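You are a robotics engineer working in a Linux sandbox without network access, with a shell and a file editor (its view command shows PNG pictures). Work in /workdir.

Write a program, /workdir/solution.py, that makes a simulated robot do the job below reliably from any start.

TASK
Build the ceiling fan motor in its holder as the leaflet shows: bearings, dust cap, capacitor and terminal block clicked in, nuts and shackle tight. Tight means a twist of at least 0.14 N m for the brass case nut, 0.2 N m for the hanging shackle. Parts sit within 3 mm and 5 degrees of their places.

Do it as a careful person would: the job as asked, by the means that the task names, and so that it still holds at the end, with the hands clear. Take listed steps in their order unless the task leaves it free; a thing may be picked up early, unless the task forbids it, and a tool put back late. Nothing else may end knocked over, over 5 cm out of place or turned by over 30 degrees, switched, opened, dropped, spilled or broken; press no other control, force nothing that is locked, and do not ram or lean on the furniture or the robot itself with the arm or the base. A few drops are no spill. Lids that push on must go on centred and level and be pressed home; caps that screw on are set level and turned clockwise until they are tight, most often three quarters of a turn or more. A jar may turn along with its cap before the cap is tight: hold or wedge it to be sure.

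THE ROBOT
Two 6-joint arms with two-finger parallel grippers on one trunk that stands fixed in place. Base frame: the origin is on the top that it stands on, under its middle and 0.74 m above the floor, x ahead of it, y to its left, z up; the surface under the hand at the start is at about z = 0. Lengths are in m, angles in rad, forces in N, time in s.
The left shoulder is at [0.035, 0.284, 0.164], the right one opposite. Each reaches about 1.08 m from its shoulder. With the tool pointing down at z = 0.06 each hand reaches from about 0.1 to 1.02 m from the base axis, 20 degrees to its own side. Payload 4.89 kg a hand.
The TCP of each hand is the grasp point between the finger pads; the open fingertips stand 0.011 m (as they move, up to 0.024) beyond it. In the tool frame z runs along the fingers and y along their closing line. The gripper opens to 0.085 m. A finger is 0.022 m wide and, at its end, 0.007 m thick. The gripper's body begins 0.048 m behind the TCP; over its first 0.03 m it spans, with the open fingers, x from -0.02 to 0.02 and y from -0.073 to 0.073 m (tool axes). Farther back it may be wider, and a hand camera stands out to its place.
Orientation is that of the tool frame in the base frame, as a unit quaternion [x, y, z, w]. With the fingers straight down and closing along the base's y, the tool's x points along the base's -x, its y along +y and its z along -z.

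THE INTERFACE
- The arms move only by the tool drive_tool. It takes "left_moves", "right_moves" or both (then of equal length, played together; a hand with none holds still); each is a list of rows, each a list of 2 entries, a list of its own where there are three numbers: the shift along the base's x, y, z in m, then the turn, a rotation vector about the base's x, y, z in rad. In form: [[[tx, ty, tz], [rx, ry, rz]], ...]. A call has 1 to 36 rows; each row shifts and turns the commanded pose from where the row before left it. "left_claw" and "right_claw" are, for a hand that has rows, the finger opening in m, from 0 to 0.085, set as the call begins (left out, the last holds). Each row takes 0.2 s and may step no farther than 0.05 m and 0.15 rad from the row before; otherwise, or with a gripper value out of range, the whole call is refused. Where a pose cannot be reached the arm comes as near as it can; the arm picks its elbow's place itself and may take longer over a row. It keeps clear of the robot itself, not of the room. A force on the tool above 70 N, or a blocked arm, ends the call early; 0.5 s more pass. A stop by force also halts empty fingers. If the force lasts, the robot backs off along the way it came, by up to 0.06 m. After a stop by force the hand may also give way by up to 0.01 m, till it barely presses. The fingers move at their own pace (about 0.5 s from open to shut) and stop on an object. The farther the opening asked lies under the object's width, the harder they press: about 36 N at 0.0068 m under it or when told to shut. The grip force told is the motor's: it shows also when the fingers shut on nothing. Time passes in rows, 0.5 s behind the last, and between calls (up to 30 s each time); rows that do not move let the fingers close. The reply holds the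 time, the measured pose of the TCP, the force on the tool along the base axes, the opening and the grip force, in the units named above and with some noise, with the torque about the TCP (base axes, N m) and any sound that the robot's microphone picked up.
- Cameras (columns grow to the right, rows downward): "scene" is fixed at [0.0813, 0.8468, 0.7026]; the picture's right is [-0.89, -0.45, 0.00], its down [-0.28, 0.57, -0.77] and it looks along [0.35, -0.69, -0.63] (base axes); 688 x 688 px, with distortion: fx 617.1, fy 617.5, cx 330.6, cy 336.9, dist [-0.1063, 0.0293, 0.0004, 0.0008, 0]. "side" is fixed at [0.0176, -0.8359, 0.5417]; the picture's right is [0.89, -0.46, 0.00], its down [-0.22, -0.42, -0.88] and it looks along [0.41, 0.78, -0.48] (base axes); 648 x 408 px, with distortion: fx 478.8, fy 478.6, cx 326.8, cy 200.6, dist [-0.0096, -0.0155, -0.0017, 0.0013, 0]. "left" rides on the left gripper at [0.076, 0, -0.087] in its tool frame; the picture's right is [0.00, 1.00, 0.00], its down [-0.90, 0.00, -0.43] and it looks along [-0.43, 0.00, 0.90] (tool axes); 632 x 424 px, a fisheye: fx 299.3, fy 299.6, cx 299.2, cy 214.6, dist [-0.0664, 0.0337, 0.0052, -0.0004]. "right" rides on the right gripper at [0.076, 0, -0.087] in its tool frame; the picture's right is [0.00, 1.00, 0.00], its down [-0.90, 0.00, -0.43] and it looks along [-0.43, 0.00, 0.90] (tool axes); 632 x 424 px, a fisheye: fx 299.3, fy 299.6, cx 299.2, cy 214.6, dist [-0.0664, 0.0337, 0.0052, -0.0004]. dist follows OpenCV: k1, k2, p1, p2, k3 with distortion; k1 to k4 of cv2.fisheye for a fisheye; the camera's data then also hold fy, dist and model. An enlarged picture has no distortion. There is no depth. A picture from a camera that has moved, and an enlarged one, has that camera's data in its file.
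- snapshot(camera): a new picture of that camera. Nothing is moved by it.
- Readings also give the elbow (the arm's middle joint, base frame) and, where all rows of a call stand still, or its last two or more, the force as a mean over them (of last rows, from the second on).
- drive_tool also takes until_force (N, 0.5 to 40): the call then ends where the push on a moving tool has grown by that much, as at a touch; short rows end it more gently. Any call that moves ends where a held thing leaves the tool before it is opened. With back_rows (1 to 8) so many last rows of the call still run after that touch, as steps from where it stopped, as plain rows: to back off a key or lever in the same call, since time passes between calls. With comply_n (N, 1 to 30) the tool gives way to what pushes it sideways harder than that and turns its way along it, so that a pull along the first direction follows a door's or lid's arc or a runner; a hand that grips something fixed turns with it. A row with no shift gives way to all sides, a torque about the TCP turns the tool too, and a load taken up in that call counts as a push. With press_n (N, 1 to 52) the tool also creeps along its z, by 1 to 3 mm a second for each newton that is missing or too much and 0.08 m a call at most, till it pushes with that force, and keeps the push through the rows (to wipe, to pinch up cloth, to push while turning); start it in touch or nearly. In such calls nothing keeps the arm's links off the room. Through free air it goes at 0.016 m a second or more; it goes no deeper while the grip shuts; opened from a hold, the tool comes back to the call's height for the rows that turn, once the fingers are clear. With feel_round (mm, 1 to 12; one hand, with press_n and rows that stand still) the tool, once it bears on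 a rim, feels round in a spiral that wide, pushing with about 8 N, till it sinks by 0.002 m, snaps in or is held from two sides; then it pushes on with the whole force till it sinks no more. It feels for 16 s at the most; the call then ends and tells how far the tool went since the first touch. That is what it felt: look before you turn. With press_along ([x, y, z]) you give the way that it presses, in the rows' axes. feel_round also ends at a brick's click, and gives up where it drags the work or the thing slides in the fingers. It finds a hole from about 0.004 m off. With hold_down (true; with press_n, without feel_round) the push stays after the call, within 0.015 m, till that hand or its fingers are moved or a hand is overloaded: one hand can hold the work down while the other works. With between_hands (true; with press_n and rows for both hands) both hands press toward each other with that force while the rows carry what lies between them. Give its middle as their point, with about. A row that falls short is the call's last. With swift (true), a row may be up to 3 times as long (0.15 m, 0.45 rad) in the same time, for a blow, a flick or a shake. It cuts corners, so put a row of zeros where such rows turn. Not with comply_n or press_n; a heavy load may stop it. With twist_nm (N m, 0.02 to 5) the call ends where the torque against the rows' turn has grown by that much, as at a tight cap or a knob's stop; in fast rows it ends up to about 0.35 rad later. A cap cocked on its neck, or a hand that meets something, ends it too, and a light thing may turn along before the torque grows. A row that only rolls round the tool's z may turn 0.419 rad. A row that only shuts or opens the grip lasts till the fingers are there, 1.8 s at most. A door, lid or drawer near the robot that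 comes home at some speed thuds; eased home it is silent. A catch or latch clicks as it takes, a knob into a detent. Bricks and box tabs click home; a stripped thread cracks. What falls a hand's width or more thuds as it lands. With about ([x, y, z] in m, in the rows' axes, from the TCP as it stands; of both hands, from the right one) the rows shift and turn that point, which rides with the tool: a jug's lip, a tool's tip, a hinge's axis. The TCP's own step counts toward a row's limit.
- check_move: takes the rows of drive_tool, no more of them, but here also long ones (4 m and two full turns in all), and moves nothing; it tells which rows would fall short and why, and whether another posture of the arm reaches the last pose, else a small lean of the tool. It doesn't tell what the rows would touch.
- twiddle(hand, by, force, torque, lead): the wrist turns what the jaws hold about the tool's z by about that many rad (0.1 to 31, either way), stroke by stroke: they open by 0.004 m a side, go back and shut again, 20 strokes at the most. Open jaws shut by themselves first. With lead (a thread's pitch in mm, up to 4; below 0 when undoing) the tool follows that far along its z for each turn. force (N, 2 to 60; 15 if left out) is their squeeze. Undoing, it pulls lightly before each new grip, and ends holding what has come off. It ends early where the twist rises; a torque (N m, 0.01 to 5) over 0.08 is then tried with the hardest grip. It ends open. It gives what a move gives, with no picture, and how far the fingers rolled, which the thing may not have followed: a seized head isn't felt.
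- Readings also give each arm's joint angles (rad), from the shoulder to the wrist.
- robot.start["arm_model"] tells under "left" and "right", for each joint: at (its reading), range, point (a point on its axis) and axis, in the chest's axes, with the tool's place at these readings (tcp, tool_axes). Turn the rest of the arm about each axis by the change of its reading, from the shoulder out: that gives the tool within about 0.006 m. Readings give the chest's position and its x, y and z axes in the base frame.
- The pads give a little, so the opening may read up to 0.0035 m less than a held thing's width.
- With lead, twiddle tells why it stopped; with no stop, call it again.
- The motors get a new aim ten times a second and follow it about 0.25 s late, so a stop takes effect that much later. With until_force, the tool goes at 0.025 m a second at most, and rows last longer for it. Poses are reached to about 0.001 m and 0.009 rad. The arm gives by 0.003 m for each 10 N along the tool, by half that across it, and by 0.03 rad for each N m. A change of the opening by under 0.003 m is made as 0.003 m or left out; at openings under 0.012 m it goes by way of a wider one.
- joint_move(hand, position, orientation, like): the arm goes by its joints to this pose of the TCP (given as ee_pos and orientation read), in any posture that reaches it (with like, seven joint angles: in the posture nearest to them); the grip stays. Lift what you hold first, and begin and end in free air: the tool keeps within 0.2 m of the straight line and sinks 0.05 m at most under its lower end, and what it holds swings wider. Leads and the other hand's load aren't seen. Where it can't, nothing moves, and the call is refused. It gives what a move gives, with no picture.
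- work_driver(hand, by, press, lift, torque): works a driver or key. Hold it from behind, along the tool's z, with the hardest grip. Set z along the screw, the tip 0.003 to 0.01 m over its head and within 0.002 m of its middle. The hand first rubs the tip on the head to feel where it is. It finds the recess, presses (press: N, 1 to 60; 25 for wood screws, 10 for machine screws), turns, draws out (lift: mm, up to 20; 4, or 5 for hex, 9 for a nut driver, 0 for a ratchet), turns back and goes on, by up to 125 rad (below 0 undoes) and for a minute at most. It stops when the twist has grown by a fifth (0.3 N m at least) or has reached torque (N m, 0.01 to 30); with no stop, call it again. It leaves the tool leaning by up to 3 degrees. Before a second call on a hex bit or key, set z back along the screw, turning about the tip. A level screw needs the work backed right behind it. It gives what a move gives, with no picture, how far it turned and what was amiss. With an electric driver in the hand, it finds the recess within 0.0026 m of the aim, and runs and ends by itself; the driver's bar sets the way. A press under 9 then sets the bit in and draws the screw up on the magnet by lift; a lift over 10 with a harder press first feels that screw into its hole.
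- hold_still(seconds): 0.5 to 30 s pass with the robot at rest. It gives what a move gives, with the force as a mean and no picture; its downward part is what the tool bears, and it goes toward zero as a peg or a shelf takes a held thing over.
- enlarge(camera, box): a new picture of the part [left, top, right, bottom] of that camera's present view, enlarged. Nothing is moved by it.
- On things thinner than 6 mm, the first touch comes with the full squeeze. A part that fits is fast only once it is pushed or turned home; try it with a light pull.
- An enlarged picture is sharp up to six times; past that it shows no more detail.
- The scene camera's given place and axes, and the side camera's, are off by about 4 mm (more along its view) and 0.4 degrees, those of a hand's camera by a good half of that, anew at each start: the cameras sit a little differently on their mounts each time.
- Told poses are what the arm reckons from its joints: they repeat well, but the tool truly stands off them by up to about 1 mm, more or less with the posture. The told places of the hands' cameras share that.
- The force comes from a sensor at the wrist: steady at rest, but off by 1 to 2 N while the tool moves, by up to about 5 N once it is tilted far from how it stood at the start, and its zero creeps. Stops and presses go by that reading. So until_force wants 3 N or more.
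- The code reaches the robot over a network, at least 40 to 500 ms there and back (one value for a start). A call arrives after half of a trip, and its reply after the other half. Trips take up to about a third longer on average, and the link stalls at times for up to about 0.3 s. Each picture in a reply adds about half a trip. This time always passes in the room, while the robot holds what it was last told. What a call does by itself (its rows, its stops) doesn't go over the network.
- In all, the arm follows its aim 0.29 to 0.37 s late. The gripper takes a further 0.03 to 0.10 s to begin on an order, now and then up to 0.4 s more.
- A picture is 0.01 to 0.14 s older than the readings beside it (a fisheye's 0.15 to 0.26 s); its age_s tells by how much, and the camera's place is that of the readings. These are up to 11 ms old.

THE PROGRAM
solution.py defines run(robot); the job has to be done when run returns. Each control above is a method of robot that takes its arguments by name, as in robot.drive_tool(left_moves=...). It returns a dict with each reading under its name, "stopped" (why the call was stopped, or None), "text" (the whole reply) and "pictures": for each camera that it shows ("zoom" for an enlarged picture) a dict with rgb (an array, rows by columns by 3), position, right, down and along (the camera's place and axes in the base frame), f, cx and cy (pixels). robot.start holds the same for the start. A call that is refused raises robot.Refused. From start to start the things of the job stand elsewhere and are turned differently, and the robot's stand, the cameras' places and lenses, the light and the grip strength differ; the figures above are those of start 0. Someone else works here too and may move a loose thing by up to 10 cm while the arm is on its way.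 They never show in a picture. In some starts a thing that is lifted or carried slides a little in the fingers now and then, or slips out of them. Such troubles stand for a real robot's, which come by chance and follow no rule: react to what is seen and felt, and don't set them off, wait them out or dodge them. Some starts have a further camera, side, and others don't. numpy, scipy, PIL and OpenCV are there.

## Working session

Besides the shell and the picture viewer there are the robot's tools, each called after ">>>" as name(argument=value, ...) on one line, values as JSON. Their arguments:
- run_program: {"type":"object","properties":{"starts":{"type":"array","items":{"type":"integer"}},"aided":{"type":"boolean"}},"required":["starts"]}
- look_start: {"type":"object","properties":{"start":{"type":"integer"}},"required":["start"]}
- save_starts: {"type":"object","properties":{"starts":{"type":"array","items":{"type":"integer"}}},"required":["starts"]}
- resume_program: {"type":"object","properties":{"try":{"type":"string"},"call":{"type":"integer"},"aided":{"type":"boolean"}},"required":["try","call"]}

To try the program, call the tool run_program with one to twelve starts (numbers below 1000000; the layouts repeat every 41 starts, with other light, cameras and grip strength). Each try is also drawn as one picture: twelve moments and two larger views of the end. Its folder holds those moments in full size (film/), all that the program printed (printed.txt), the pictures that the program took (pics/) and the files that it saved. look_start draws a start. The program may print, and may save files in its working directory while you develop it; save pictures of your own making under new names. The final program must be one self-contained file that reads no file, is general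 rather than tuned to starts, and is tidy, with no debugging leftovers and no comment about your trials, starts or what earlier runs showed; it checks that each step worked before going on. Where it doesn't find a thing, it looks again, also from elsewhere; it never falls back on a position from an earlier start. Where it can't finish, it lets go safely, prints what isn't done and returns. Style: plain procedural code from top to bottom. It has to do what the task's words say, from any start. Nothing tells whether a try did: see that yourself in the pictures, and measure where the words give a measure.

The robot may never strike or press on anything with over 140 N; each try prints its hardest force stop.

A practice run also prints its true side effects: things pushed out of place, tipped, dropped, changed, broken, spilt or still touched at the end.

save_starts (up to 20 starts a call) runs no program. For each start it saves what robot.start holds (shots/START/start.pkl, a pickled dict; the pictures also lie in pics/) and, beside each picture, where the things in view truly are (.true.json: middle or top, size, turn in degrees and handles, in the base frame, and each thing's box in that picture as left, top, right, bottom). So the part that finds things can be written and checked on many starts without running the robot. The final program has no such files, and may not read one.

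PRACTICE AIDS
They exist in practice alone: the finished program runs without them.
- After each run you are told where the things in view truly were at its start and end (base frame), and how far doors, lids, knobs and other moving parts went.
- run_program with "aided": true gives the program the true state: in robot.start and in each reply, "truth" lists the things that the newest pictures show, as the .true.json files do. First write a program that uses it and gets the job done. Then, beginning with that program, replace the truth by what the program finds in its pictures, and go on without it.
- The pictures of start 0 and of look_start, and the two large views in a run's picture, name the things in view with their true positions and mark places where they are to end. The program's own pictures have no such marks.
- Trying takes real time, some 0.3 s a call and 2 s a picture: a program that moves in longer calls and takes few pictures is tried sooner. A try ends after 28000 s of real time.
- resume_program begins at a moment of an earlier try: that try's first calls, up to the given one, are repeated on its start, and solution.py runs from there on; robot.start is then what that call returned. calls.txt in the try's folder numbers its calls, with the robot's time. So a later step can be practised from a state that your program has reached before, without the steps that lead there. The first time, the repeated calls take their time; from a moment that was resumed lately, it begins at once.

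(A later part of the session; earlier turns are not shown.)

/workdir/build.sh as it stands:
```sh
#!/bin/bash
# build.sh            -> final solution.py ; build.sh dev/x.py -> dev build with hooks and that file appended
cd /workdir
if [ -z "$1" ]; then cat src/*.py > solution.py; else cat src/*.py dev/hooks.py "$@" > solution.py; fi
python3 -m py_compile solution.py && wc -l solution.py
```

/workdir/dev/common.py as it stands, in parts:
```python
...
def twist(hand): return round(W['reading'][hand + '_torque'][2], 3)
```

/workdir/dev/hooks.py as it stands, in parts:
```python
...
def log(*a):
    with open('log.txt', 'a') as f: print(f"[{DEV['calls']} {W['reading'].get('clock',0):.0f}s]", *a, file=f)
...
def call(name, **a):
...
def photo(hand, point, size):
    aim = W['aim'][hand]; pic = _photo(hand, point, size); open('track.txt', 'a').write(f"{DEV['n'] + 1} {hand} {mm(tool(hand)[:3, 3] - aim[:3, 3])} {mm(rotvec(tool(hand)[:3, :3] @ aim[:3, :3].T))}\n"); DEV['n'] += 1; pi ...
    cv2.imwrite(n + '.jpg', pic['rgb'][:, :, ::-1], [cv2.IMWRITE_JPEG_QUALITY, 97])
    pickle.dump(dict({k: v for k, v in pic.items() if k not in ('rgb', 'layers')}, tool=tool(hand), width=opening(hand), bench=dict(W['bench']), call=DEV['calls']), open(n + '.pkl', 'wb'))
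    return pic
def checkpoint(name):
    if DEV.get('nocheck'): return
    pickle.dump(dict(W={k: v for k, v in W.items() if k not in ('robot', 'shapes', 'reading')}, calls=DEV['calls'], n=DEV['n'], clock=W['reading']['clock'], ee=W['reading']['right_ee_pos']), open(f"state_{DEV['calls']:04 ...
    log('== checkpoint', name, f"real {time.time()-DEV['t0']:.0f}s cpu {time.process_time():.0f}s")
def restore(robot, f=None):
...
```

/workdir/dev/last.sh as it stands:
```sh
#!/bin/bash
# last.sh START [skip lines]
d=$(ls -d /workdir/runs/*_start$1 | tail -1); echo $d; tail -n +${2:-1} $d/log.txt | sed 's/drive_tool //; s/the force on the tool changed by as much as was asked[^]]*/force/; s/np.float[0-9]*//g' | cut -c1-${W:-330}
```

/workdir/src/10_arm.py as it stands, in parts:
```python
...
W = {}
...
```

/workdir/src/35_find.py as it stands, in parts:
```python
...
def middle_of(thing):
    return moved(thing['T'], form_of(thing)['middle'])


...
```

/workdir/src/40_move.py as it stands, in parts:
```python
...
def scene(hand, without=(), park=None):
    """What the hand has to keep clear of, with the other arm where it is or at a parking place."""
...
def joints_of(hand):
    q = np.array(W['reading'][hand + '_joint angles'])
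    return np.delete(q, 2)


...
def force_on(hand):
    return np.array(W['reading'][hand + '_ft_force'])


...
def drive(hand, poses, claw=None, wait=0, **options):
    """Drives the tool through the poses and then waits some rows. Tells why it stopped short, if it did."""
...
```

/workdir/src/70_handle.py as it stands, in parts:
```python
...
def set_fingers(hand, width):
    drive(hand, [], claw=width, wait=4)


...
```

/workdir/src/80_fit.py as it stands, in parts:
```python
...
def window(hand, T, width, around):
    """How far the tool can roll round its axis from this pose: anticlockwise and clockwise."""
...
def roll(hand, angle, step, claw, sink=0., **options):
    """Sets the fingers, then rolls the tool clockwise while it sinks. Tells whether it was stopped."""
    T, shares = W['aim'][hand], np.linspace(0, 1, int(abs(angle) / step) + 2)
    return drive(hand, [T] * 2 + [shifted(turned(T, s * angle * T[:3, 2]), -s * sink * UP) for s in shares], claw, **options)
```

>>> resume_program(try="026_start0", call=306)

```text
start 0: the program ran to its end; ended at 941 s after 63 calls; force stops 0; side effects: none; picture: runs/028_start0/film.png
truly, at the start (base frame, m): bright rotor ring middle [0.621, 0.421, 0.01], turned 5.0 degrees; rewound stator middle [0.441, -0.148, 0.082], turned -69.0 degrees; brass spacer middle [0.227, -0.244, 0.007], turned -83.0 degrees; small copper-brown cover middle [0.44, 0.23, 0.019], turned -90.0 degrees; case washer middle [0.438, -0.259, 0.021], turned -90.0 degrees; case washer middle [0.438, -0.305, 0.021], turned -90.0 degrees; case washer middle [0.438, -0.351, 0.021], turned -90.0 degrees; blue carrier plate middle [0.204, 0.397, 0.014], turned -13.0 degrees; black rubber sleeve middle [0.301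, -0.342, 0.014], turned -51.0 degrees; copper-brown canopy middle [0.176, 0.147, 0.034], turned 104.0 degrees; red-sealed bearing middle [0.184, -0.294, 0.005], turned 33.0 degrees; brass case nut middle [0.214, 0.016, 0.01], turned 49.0 degrees; brass case nut middle [0.238, -0.057, 0.01], turned 30.0 degrees; brass case nut middle [0.23, -0.382, 0.01], turned 114.0 degrees; blue-sealed bearing middle [0.261, -0.148, 0.006], turned -2.0 degrees; steel dust cap middle [0.548, -0.386, 0.006], turned 168.0 degrees
truly, at the end (base frame, m): rewound stator middle [0.366, 0.03, 0.099], turned 18.0 degrees; brass spacer middle [0.366, 0.03, 0.067], turned -171.0 degrees; small copper-brown cover middle [0.366, 0.03, 0.063], turned -90.0 degrees; case washer middle [0.44, 0.03, 0.05], turned -179.0 degrees; case washer middle [0.331, 0.094, 0.05], turned -61.0 degrees; case washer middle [0.329, -0.034, 0.05], turned -128.0 degrees; blue carrier plate middle [0.204, 0.397, 0.014], turned -13.0 degrees; black rubber sleeve middle [0.301, -0.342, 0.014], turned -51.0 degrees; copper-brown canopy middle [0.176, 0.147, 0.034], turned 104.0 degrees; brass case nut middle [0.214, 0.016, 0.01], turned 49.0 degrees; brass case nut middle [0.238, -0.057, 0.01], turned 30.0 degrees; brass case nut middle [0.44, 0.029, 0.066], turned 68.0 degrees; blue-sealed bearing middle [0.261, -0.148, 0.006], turned -2.0 degrees; steel dust cap middle [0.548, -0.386, 0.006], turned 168.0 degrees; white can capacitor middle [0.239, 0.27, 0.013], turned 159.0 degrees; terminal block middle [0.531, -0.238, 0.009], turned 100.0 degrees
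```

```bash
cd /workdir && W=250 dev/last.sh 0 | (tail -32)
```

```text
[339 869s]    {'twist_nm': 0.06, 'right_claw': 0.016} -> [] [440.0, 28.4, 94.2] F [-1.3, -1.2, 0.6] M [0.08, -0.07, 0.03] w 0.0199
[339 869s] total 21.61 16.8
[341 875s]    {'twist_nm': 0.06, 'right_claw': 0.016} -> [] [439.8, 28.6, 94.2] F [-3.3, -1.9, 0.5] M [0.02, -0.05, 0.03] w 0.0199
[341 875s] total 23.12 17.3
[343 880s]    {'twist_nm': 0.06, 'right_claw': 0.016} -> [] [440.1, 28.4, 94.7] F [-1.4, -0.9, 0.7] M [0.01, -0.07, 0.01] w 0.0199
[343 880s] total 24.62 16.4
[345 885s]    {'twist_nm': 0.06, 'right_claw': 0.016} -> [] [439.8, 28.8, 94.5] F [-3.3, -2.1, 0.5] M [0.07, -0.04, 0.02] w 0.0199
[345 885s] total 26.13 17.1
[347 891s]    {'twist_nm': 0.06, 'right_claw': 0.016} -> [] [439.9, 28.6, 94.3] F [-2.8, -2.1, 0.9] M [0.04, 0.02, 0.01] w 0.0195
[347 891s] total 27.64 17.6
[348 894s] == checkpoint nut_near real 232s cpu 1s
[349 897s]    {'twist_nm': 0.06, 'right_claw': 0.016} -> [] [439.9, 28.5, 94.2] F [-0.5, -0.8, 0.3] M [0.04, -0.04, 0.02] w 0.0191
[349 897s] total 29.14 21.0
[350 899s] == checkpoint nut_near real 245s cpu 1s
[351 902s]    {'twist_nm': 0.06, 'right_claw': 0.016} -> ['stopped in row 7 (right hand): the torque grew by the amount asked; the commanded pose is now the measured one'] [440.5, 28.6, 94.6] F [-0.2, 0.1, 0.4] M [0.04, -0.07, 0.0] w 0.0195
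[351 902s] total 30.17 17.3
[351 902s] == checkpoint nut_snug real 254s cpu 1s
[353 905s] 0 -1.817 0.04 [-0.2 -0.2  0.8] 17.6
[354 907s] 1 -1.777 0.03 [-0.2  0.   0.2] 17.2
[355 910s] 2 -1.738 0.04 [-0.1 -0.2  0.3] 17.1
[356 912s] 3 -1.696 0.0 [-0.4 -0.5  0.2] 17.1
[357 914s] 4 -1.656 0.04 [-0.3  0.1  0. ] 17.7
[358 916s] 5 -1.62 0.04 [-0.4  0.2  0.2] 17.0
[359 918s] 6 -1.573 0.01 [-0.6  0.1  0.8] 16.7
[360 921s] 7 -1.536 0.0 [-0.5  0.   0.6] 35.4
[361 923s] 8 -1.494 0.02 [-0.2 -0.3  0.7] 35.8
[362 925s] 9 -1.456 0.02 [-0.4  0.1  0.9] 36.0
[363 928s] 10 -1.415 0.02 [-0.7 -0.1  0.6] 36.6
[366 935s] 11 -2.377 0.04 [ 0.3 -0.1  0.8] 35.9
[367 937s] 12 -2.334 0.02 [-0.1  0.3  0.8] 35.7
[368 939s] 13 -2.297 0.0 [-0.3  0.   0.5] 35.8
[369 941s] 0.0
```

```bash
cd /workdir && cat > dev/e9.py <<'EOF'
def run(robot):
    try:
        restore(robot)
        hand, thing, target, yaw = W['fit']
        total = 29.14
        def room(): return window(hand, W['aim'][hand], 0.02, scene(hand, [thing]))
        for k in range(20):
            back, ahead = room()
            if ahead < 0.3: roll(hand, -back, 0.4, 0.028); ahead += back; checkpoint('nut_near')
            q = joints_of(hand)[5]
            stopped = roll(hand, ahead, 0.2, 0, twist_nm=0.1)
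            total += joints_of(hand)[5] - q; log('total', round(total, 2), W['reading'][hand + '_grasp_force'])
            if stopped:
                drive(hand, [], wait=3); log('static', twist(hand))
                if abs(twist(hand) - 0.02) > 0.06: break
        checkpoint('nut_snug')
        photo(hand, middle_of(target), 0.03)
        for k in range(16):
            if room()[1] < 0.1: roll(hand, -1, 0.4, 0.028); set_fingers(hand, 0)
            roll(hand, 0.04, 0.1, None, wait=2); log(k, joints_of(hand)[5], twist(hand), force_on(hand), W['reading'][hand + '_grasp_force'])
        set_fingers(hand, 0.028); log(twist(hand))
    except Exception:
        log(traceback.format_exc())
EOF
./build.sh dev/common.py dev/e9.py
```

```text
1830 solution.py
```

>>> resume_program(try="028_start0", call=350)

```text
start 0: the program ran to its end; ended at 1025 s after 58 calls; force stops 0; side effects: none; picture: runs/029_start0/film.png
truly, at the start (base frame, m): bright rotor ring middle [0.621, 0.421, 0.01], turned 5.0 degrees; rewound stator middle [0.441, -0.148, 0.082], turned -69.0 degrees; brass spacer middle [0.227, -0.244, 0.007], turned -83.0 degrees; small copper-brown cover middle [0.44, 0.23, 0.019], turned -90.0 degrees; case washer middle [0.438, -0.259, 0.021], turned -90.0 degrees; case washer middle [0.438, -0.305, 0.021], turned -90.0 degrees; case washer middle [0.438, -0.351, 0.021], turned -90.0 degrees; blue carrier plate middle [0.204, 0.397, 0.014], turned -13.0 degrees; black rubber sleeve middle [0.301, -0.342, 0.014], turned -51.0 degrees; copper-brown canopy middle [0.176, 0.147, 0.034], turned 104.0 degrees; red-sealed bearing middle [0.184, -0.294, 0.005], turned 33.0 degrees; brass case nut middle [0.214, 0.016, 0.01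], turned 49.0 degrees; brass case nut middle [0.238, -0.057, 0.01], turned 30.0 degrees; brass case nut middle [0.23, -0.382, 0.01], turned 114.0 degrees; blue-sealed bearing middle [0.261, -0.148, 0.006], turned -2.0 degrees; steel dust cap middle [0.548, -0.386, 0.006], turned 168.0 degrees
truly, at the end (base frame, m): rewound stator middle [0.366, 0.03, 0.099], turned 18.0 degrees; brass spacer middle [0.366, 0.03, 0.067], turned -171.0 degrees; small copper-brown cover middle [0.367, 0.03, 0.063], turned -90.0 degrees; case washer middle [0.44, 0.03, 0.05], turned 180.0 degrees; case washer middle [0.331, 0.094, 0.05], turned -61.0 degrees; case washer middle [0.329, -0.033, 0.05], turned -128.0 degrees; blue carrier plate middle [0.204, 0.397, 0.014], turned -13.0 degrees; black rubber sleeve middle [0.301, -0.342, 0.014], turned -51.0 degrees; copper-brown canopy middle [0.176, 0.147, 0.034], turned 104.0 degrees; brass case nut middle [0.214, 0.016, 0.01], turned 49.0 degrees; brass case nut middle [0.238, -0.057, 0.01], turned 30.0 degrees; brass case nut middle [0.44, 0.03, 0.065], turned -49.0 degrees; blue-sealed bearing middle [0.261, -0.148, 0.006], turned -2.0 degrees; steel dust cap middle [0.548, -0.386, 0.006], turned 168.0 degrees; white can capacitor middle [0.239, 0.27, 0.013], turned 159.0 degrees; terminal block middle [0.531, -0.238, 0.009], turned 100.0 degrees
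```

```bash
cd /workdir && W=280 dev/last.sh 0 | (tail -52)
```

```text
[368 949s] static -0.02
[369 950s]    {'twist_nm': 0.1, 'right_claw': 0.0} -> ['stopped in row 5 (right hand): the torque grew by the amount asked; the commanded pose is now the measured one'] [439.7, 28.9, 95.0] F [-0.2, 0.1, 0.5] M [0.04, -0.05, -0.09] w 0.0191
[369 950s] total 38.62 35.6
[370 952s] static 0.0
[371 954s]    {'twist_nm': 0.1, 'right_claw': 0.0} -> ['stopped in row 5 (right hand): the torque grew by the amount asked; the commanded pose is now the measured one'] [439.7, 28.9, 95.0] F [-0.4, -0.1, 0.4] M [0.06, -0.08, -0.11] w 0.0191
[371 954s] total 38.63 35.7
[372 956s] static -0.03
[373 957s]    {'twist_nm': 0.1, 'right_claw': 0.0} -> ['stopped in row 5 (right hand): the torque grew by the amount asked; the commanded pose is now the measured one'] [439.7, 28.9, 95.0] F [-0.5, 0.0, 0.4] M [0.04, -0.1, -0.11] w 0.0191
[373 957s] total 38.65 35.1
[374 959s] static -0.01
[375 961s]    {'twist_nm': 0.1, 'right_claw': 0.0} -> ['stopped in row 5 (right hand): the torque grew by the amount asked; the commanded pose is now the measured one'] [439.7, 28.9, 95.0] F [-0.3, -0.5, 0.3] M [0.1, -0.04, -0.13] w 0.0191
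[375 961s] total 38.69 35.0
[376 962s] static -0.02
[377 964s]    {'twist_nm': 0.1, 'right_claw': 0.0} -> ['stopped in row 5 (right hand): the torque grew by the amount asked; the commanded pose is now the measured one'] [439.7, 28.9, 95.0] F [-0.4, 0.0, 0.6] M [0.07, -0.03, -0.14] w 0.0191
[377 964s] total 38.7 35.6
[378 966s] static -0.03
[379 968s]    {'twist_nm': 0.1, 'right_claw': 0.0} -> ['stopped in row 5 (right hand): the torque grew by the amount asked; the commanded pose is now the measured one'] [439.7, 28.9, 95.0] F [-0.2, -0.1, 0.7] M [0.05, -0.04, -0.15] w 0.0191
[379 968s] total 38.71 35.9
[380 969s] static -0.04
[381 971s]    {'twist_nm': 0.1, 'right_claw': 0.0} -> ['stopped in row 5 (right hand): the torque grew by the amount asked; the commanded pose is now the measured one'] [439.7, 29.0, 95.0] F [-0.2, -0.1, 0.8] M [0.04, -0.05, -0.12] w 0.0191
[381 971s] total 38.73 36.0
[382 973s] static 0.0
[383 974s]    {'twist_nm': 0.1, 'right_claw': 0.0} -> ['stopped in row 5 (right hand): the torque grew by the amount asked; the commanded pose is now the measured one'] [439.7, 29.0, 95.0] F [0.1, 0.0, 1.0] M [0.07, -0.01, -0.11] w 0.0191
[383 974s] total 38.74 35.7
[384 976s] static 0.01
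[385 978s]    {'twist_nm': 0.1, 'right_claw': 0.0} -> ['stopped in row 5 (right hand): the torque grew by the amount asked; the commanded pose is now the measured one'] [439.7, 29.0, 95.0] F [-0.3, -0.3, 0.8] M [0.1, -0.08, -0.14] w 0.0191
[385 978s] total 38.75 35.5
[386 980s] static -0.02
[387 981s]    {'twist_nm': 0.1, 'right_claw': 0.0} -> ['stopped in row 5 (right hand): the torque grew by the amount asked; the commanded pose is now the measured one'] [439.7, 29.0, 95.0] F [-0.3, -0.2, 0.7] M [0.08, -0.06, -0.14] w 0.0191
[387 981s] total 38.76 35.9
[388 983s] static -0.02
[389 985s]    {'twist_nm': 0.1, 'right_claw': 0.0} -> ['stopped in row 5 (right hand): the torque grew by the amount asked; the commanded pose is now the measured one'] [439.6, 29.0, 95.0] F [-0.6, -0.3, 1.2] M [0.07, -0.06, -0.13] w 0.0191
[389 985s] total 38.78 36.1
[390 986s] static -0.01
[390 986s] == checkpoint nut_snug real 481s cpu 1s
[392 989s] 0 -2.272 0.1 [-0.2 -0.1  0.9] 36.1
[393 991s] 1 -2.229 0.1 [0.1 0.1 0.8] 35.7
[394 994s] 2 -2.19 0.09 [ 0.  -0.2  0.8] 36.2
[395 996s] 3 -2.154 0.13 [ 0.3 -0.5  0.8] 36.3
[396 998s] 4 -2.11 0.13 [-0.4 -0.3  0.7] 36.1
[397 1000s] 5 -2.072 0.14 [ 0.2 -0.6  1. ] 35.7
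[398 1002s] 6 -2.033 0.12 [-0.2 -0.3  0.8] 35.9
[399 1005s] 7 -1.99 0.11 [0.  0.1 0.7] 35.8
[400 1007s] 8 -1.955 0.16 [ 0.  -0.3  0.8] 35.9
[401 1009s] 9 -1.911 0.16 [ 0.2 -0.7  1. ] 36.3
[402 1011s] 10 -1.876 0.18 [-0.1 -0.4  0.7] 36.3
[403 1014s] 11 -1.834 0.18 [ 0.  -0.2  0.9] 35.3
[404 1016s] 12 -1.792 0.18 [-0.5  0.1  0.9] 35.9
[405 1018s] 13 -1.754 0.17 [-0.7 -0.3  1.1] 35.4
[406 1020s] 14 -1.714 0.15 [ 0.7 -0.7  0.8] 35.6
[407 1022s] 15 -1.677 0.18 [-0.4  0.4  1.1] 35.7
[408 1024s] 0.0
```

```bash
cd /workdir && W=280 dev/last.sh 0 | head -22; cat > dev/e9.py <<'EOF'
def run(robot):
    try:
        restore(robot)
        hand, thing, target, yaw = W['fit']
        def room(): return window(hand, W['aim'][hand], 0.02, scene(hand, [thing]))
        def true():
            r = call('snapshot', camera=hand)
            return [{k: v for k, v in t.items() if k not in ('box', 'size', 'name')} for t in r['truth'] if 'nut' in t['name'] and t.get('middle', [0, 0, 0])[2] > 0.05]
        log(true())
        for k in range(18):
            back, ahead = room()
            if ahead < 0.25: roll(hand, -back, 0.4, 0.028); log('open', twist(hand), true()); set_fingers(hand, 0)
            roll(hand, 0.2, 0.07, None, wait=2); log(k, joints_of(hand)[5], twist(hand), force_on(hand), W['reading'][hand + '_grasp_force'], true())
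        set_fingers(hand, 0.028); log(twist(hand))
    except Exception:
        log(traceback.format_exc())
EOF
./build.sh dev/common.py dev/e9.py
```

```text
/workdir/runs/029_start0
[351 903s]    {'twist_nm': 0.1, 'right_claw': 0.0} -> [] [440.1, 28.5, 94.7] F [-0.6, -0.5, 0.3] M [0.02, -0.05, 0.0] w 0.0195
[351 903s] total 30.64 36.2
[352 906s] == checkpoint nut_near real 258s cpu 1s
[353 909s]    {'twist_nm': 0.1, 'right_claw': 0.0} -> [] [439.8, 28.8, 94.2] F [-0.3, 0.2, 0.5] M [-0.04, -0.03, 0.01] w 0.0195
[353 909s] total 32.14 35.7
[354 912s] == checkpoint nut_near real 275s cpu 1s
[355 916s]    {'twist_nm': 0.1, 'right_claw': 0.0} -> [] [439.8, 28.8, 94.0] F [-0.5, -0.4, 0.4] M [0.02, -0.04, -0.01] w 0.0199
[355 916s] total 33.63 36.0
[356 918s] == checkpoint nut_near real 291s cpu 1s
[357 922s]    {'twist_nm': 0.1, 'right_claw': 0.0} -> [] [439.8, 28.5, 94.3] F [-3.6, -2.4, 1.2] M [0.08, -0.05, 0.02] w 0.0199
[357 922s] total 35.14 35.7
[358 925s] == checkpoint nut_near real 308s cpu 1s
[359 928s]    {'twist_nm': 0.1, 'right_claw': 0.0} -> [] [440.0, 28.8, 94.2] F [0.7, -1.4, 0.4] M [0.03, -0.11, 0.02] w 0.0199
[359 928s] total 36.64 35.6
[360 931s] == checkpoint nut_near real 323s cpu 1s
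[361 935s]    {'twist_nm': 0.1, 'right_claw': 0.0} -> [] [439.9, 28.8, 94.2] F [-0.4, -0.2, 0.7] M [0.03, -0.05, 0.04] w 0.0199
[361 935s] total 38.14 35.6
[362 938s] == checkpoint nut_near real 340s cpu 1s
[363 940s]    {'twist_nm': 0.1, 'right_claw': 0.0} -> ['stopped in row 6 (right hand): the torque grew by the amount asked; the commanded pose is now the measured one'] [439.8, 29.0, 95.1] F [-0.3, 0.3, 0.9] M [0.05, -0.04, -0.07] w 0.0195
[363 940s] total 38.36 36.3
[364 942s] static -0.02
1823 solution.py
```

>>> resume_program(try="029_start0", call=390, aided=true)

```text
start 0: the program ran to its end; ended at 1058 s after 44 calls; force stops 0; side effects: none; picture: runs/030_start0/film.png
truly, at the start (base frame, m): bright rotor ring middle [0.621, 0.421, 0.01], turned 5.0 degrees; rewound stator middle [0.441, -0.148, 0.082], turned -69.0 degrees; brass spacer middle [0.227, -0.244, 0.007], turned -83.0 degrees; small copper-brown cover middle [0.44, 0.23, 0.019], turned -90.0 degrees; case washer middle [0.438, -0.259, 0.021], turned -90.0 degrees; case washer middle [0.438, -0.305, 0.021], turned -90.0 degrees; case washer middle [0.438, -0.351, 0.021], turned -90.0 degrees; blue carrier plate middle [0.204, 0.397, 0.014], turned -13.0 degrees; black rubber sleeve middle [0.301, -0.342, 0.014], turned -51.0 degrees; copper-brown canopy middle [0.176, 0.147, 0.034], turned 104.0 degrees; red-sealed bearing middle [0.184, -0.294, 0.005], turned 33.0 degrees; brass case nut middle [0.214, 0.016, 0.01], turned 49.0 degrees; brass case nut middle [0.238, -0.057, 0.01], turned 30.0 degrees; brass case nut middle [0.23, -0.382, 0.01], turned 114.0 degrees; blue-sealed bearing middle [0.261, -0.148, 0.006], turned -2.0 degrees; steel dust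 cap middle [0.548, -0.386, 0.006], turned 168.0 degrees
truly, at the end (base frame, m): rewound stator middle [0.366, 0.03, 0.099], turned 18.0 degrees; brass spacer middle [0.366, 0.03, 0.067], turned -171.0 degrees; small copper-brown cover middle [0.366, 0.03, 0.063], turned -90.0 degrees; case washer middle [0.44, 0.03, 0.05], turned -180.0 degrees; case washer middle [0.331, 0.094, 0.05], turned -62.0 degrees; case washer middle [0.329, -0.033, 0.05], turned -128.0 degrees; blue carrier plate middle [0.204, 0.397, 0.014], turned -13.0 degrees; black rubber sleeve middle [0.301, -0.342, 0.014], turned -51.0 degrees; copper-brown canopy middle [0.176, 0.147, 0.034], turned 104.0 degrees; brass case nut middle [0.214, 0.016, 0.01], turned 49.0 degrees; brass case nut middle [0.238, -0.057, 0.01], turned 30.0 degrees; brass case nut middle [0.44, 0.029, 0.065], turned -63.0 degrees; blue-sealed bearing middle [0.261, -0.148, 0.006], turned -2.0 degrees; steel dust cap middle [0.548, -0.386, 0.006], turned 168.0 degrees; white can capacitor middle [0.239, 0.27, 0.013], turned 159.0 degrees; terminal block middle [0.531, -0.238, 0.009], turned 100.0 degrees
```

```bash
cd /workdir && W=280 dev/last.sh 0 | (tail -52)
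```

```text
/workdir/runs/030_start0
[391 986s] []
[393 990s] 0 -2.114 0.11 [0.  0.1 1.1] 35.8 []
[395 993s] 1 -1.915 0.14 [-0.1  0.1  0.7] 35.6 []
[397 996s] 2 -1.714 0.2 [ 0.  -0.1  0.9] 35.4 []
[399 999s] 3 -1.511 0.14 [-0.3  0.1  0.8] 35.7 []
[401 1003s] open 0.0 []
[404 1008s] 4 -2.714 0.18 [ 0.  -0.1  0.8] 35.9 []
[406 1011s] 5 -2.515 0.13 [-0.1  0.   1. ] 35.9 []
[408 1014s] 6 -2.313 0.15 [-0.2 -0.2  0.9] 35.6 []
[410 1018s] 7 -2.114 0.18 [-1.7  3.6  0.9] 36.2 []
[412 1021s] 8 -1.911 0.08 [0.1 0.4 0.6] 35.9 []
[414 1024s] 9 -1.717 0.19 [-0.3  0.1  0.9] 35.5 []
[416 1027s] 10 -1.517 0.17 [-0.4  0.3  1. ] 35.3 []
[418 1030s] open -0.01 []
[421 1036s] 11 -2.716 0.2 [-0.5 -0.5  1.2] 35.8 []
[423 1039s] 12 -2.508 0.16 [-0.5 -0.2  1.1] 36.0 []
[425 1042s] 13 -2.311 0.06 [-0.5  0.   0.7] 36.6 []
[427 1045s] 14 -2.114 0.2 [-0.5  0.   0.7] 36.4 []
[429 1048s] 15 -1.909 0.16 [-0.4  0.1  0.9] 35.7 []
[431 1052s] 16 -1.71 0.12 [-0.4 -0.1  0.7] 35.9 []
[433 1055s] 17 -1.511 0.2 [-1.3  2.3  0.7] 35.7 []
[434 1058s] -0.01
```

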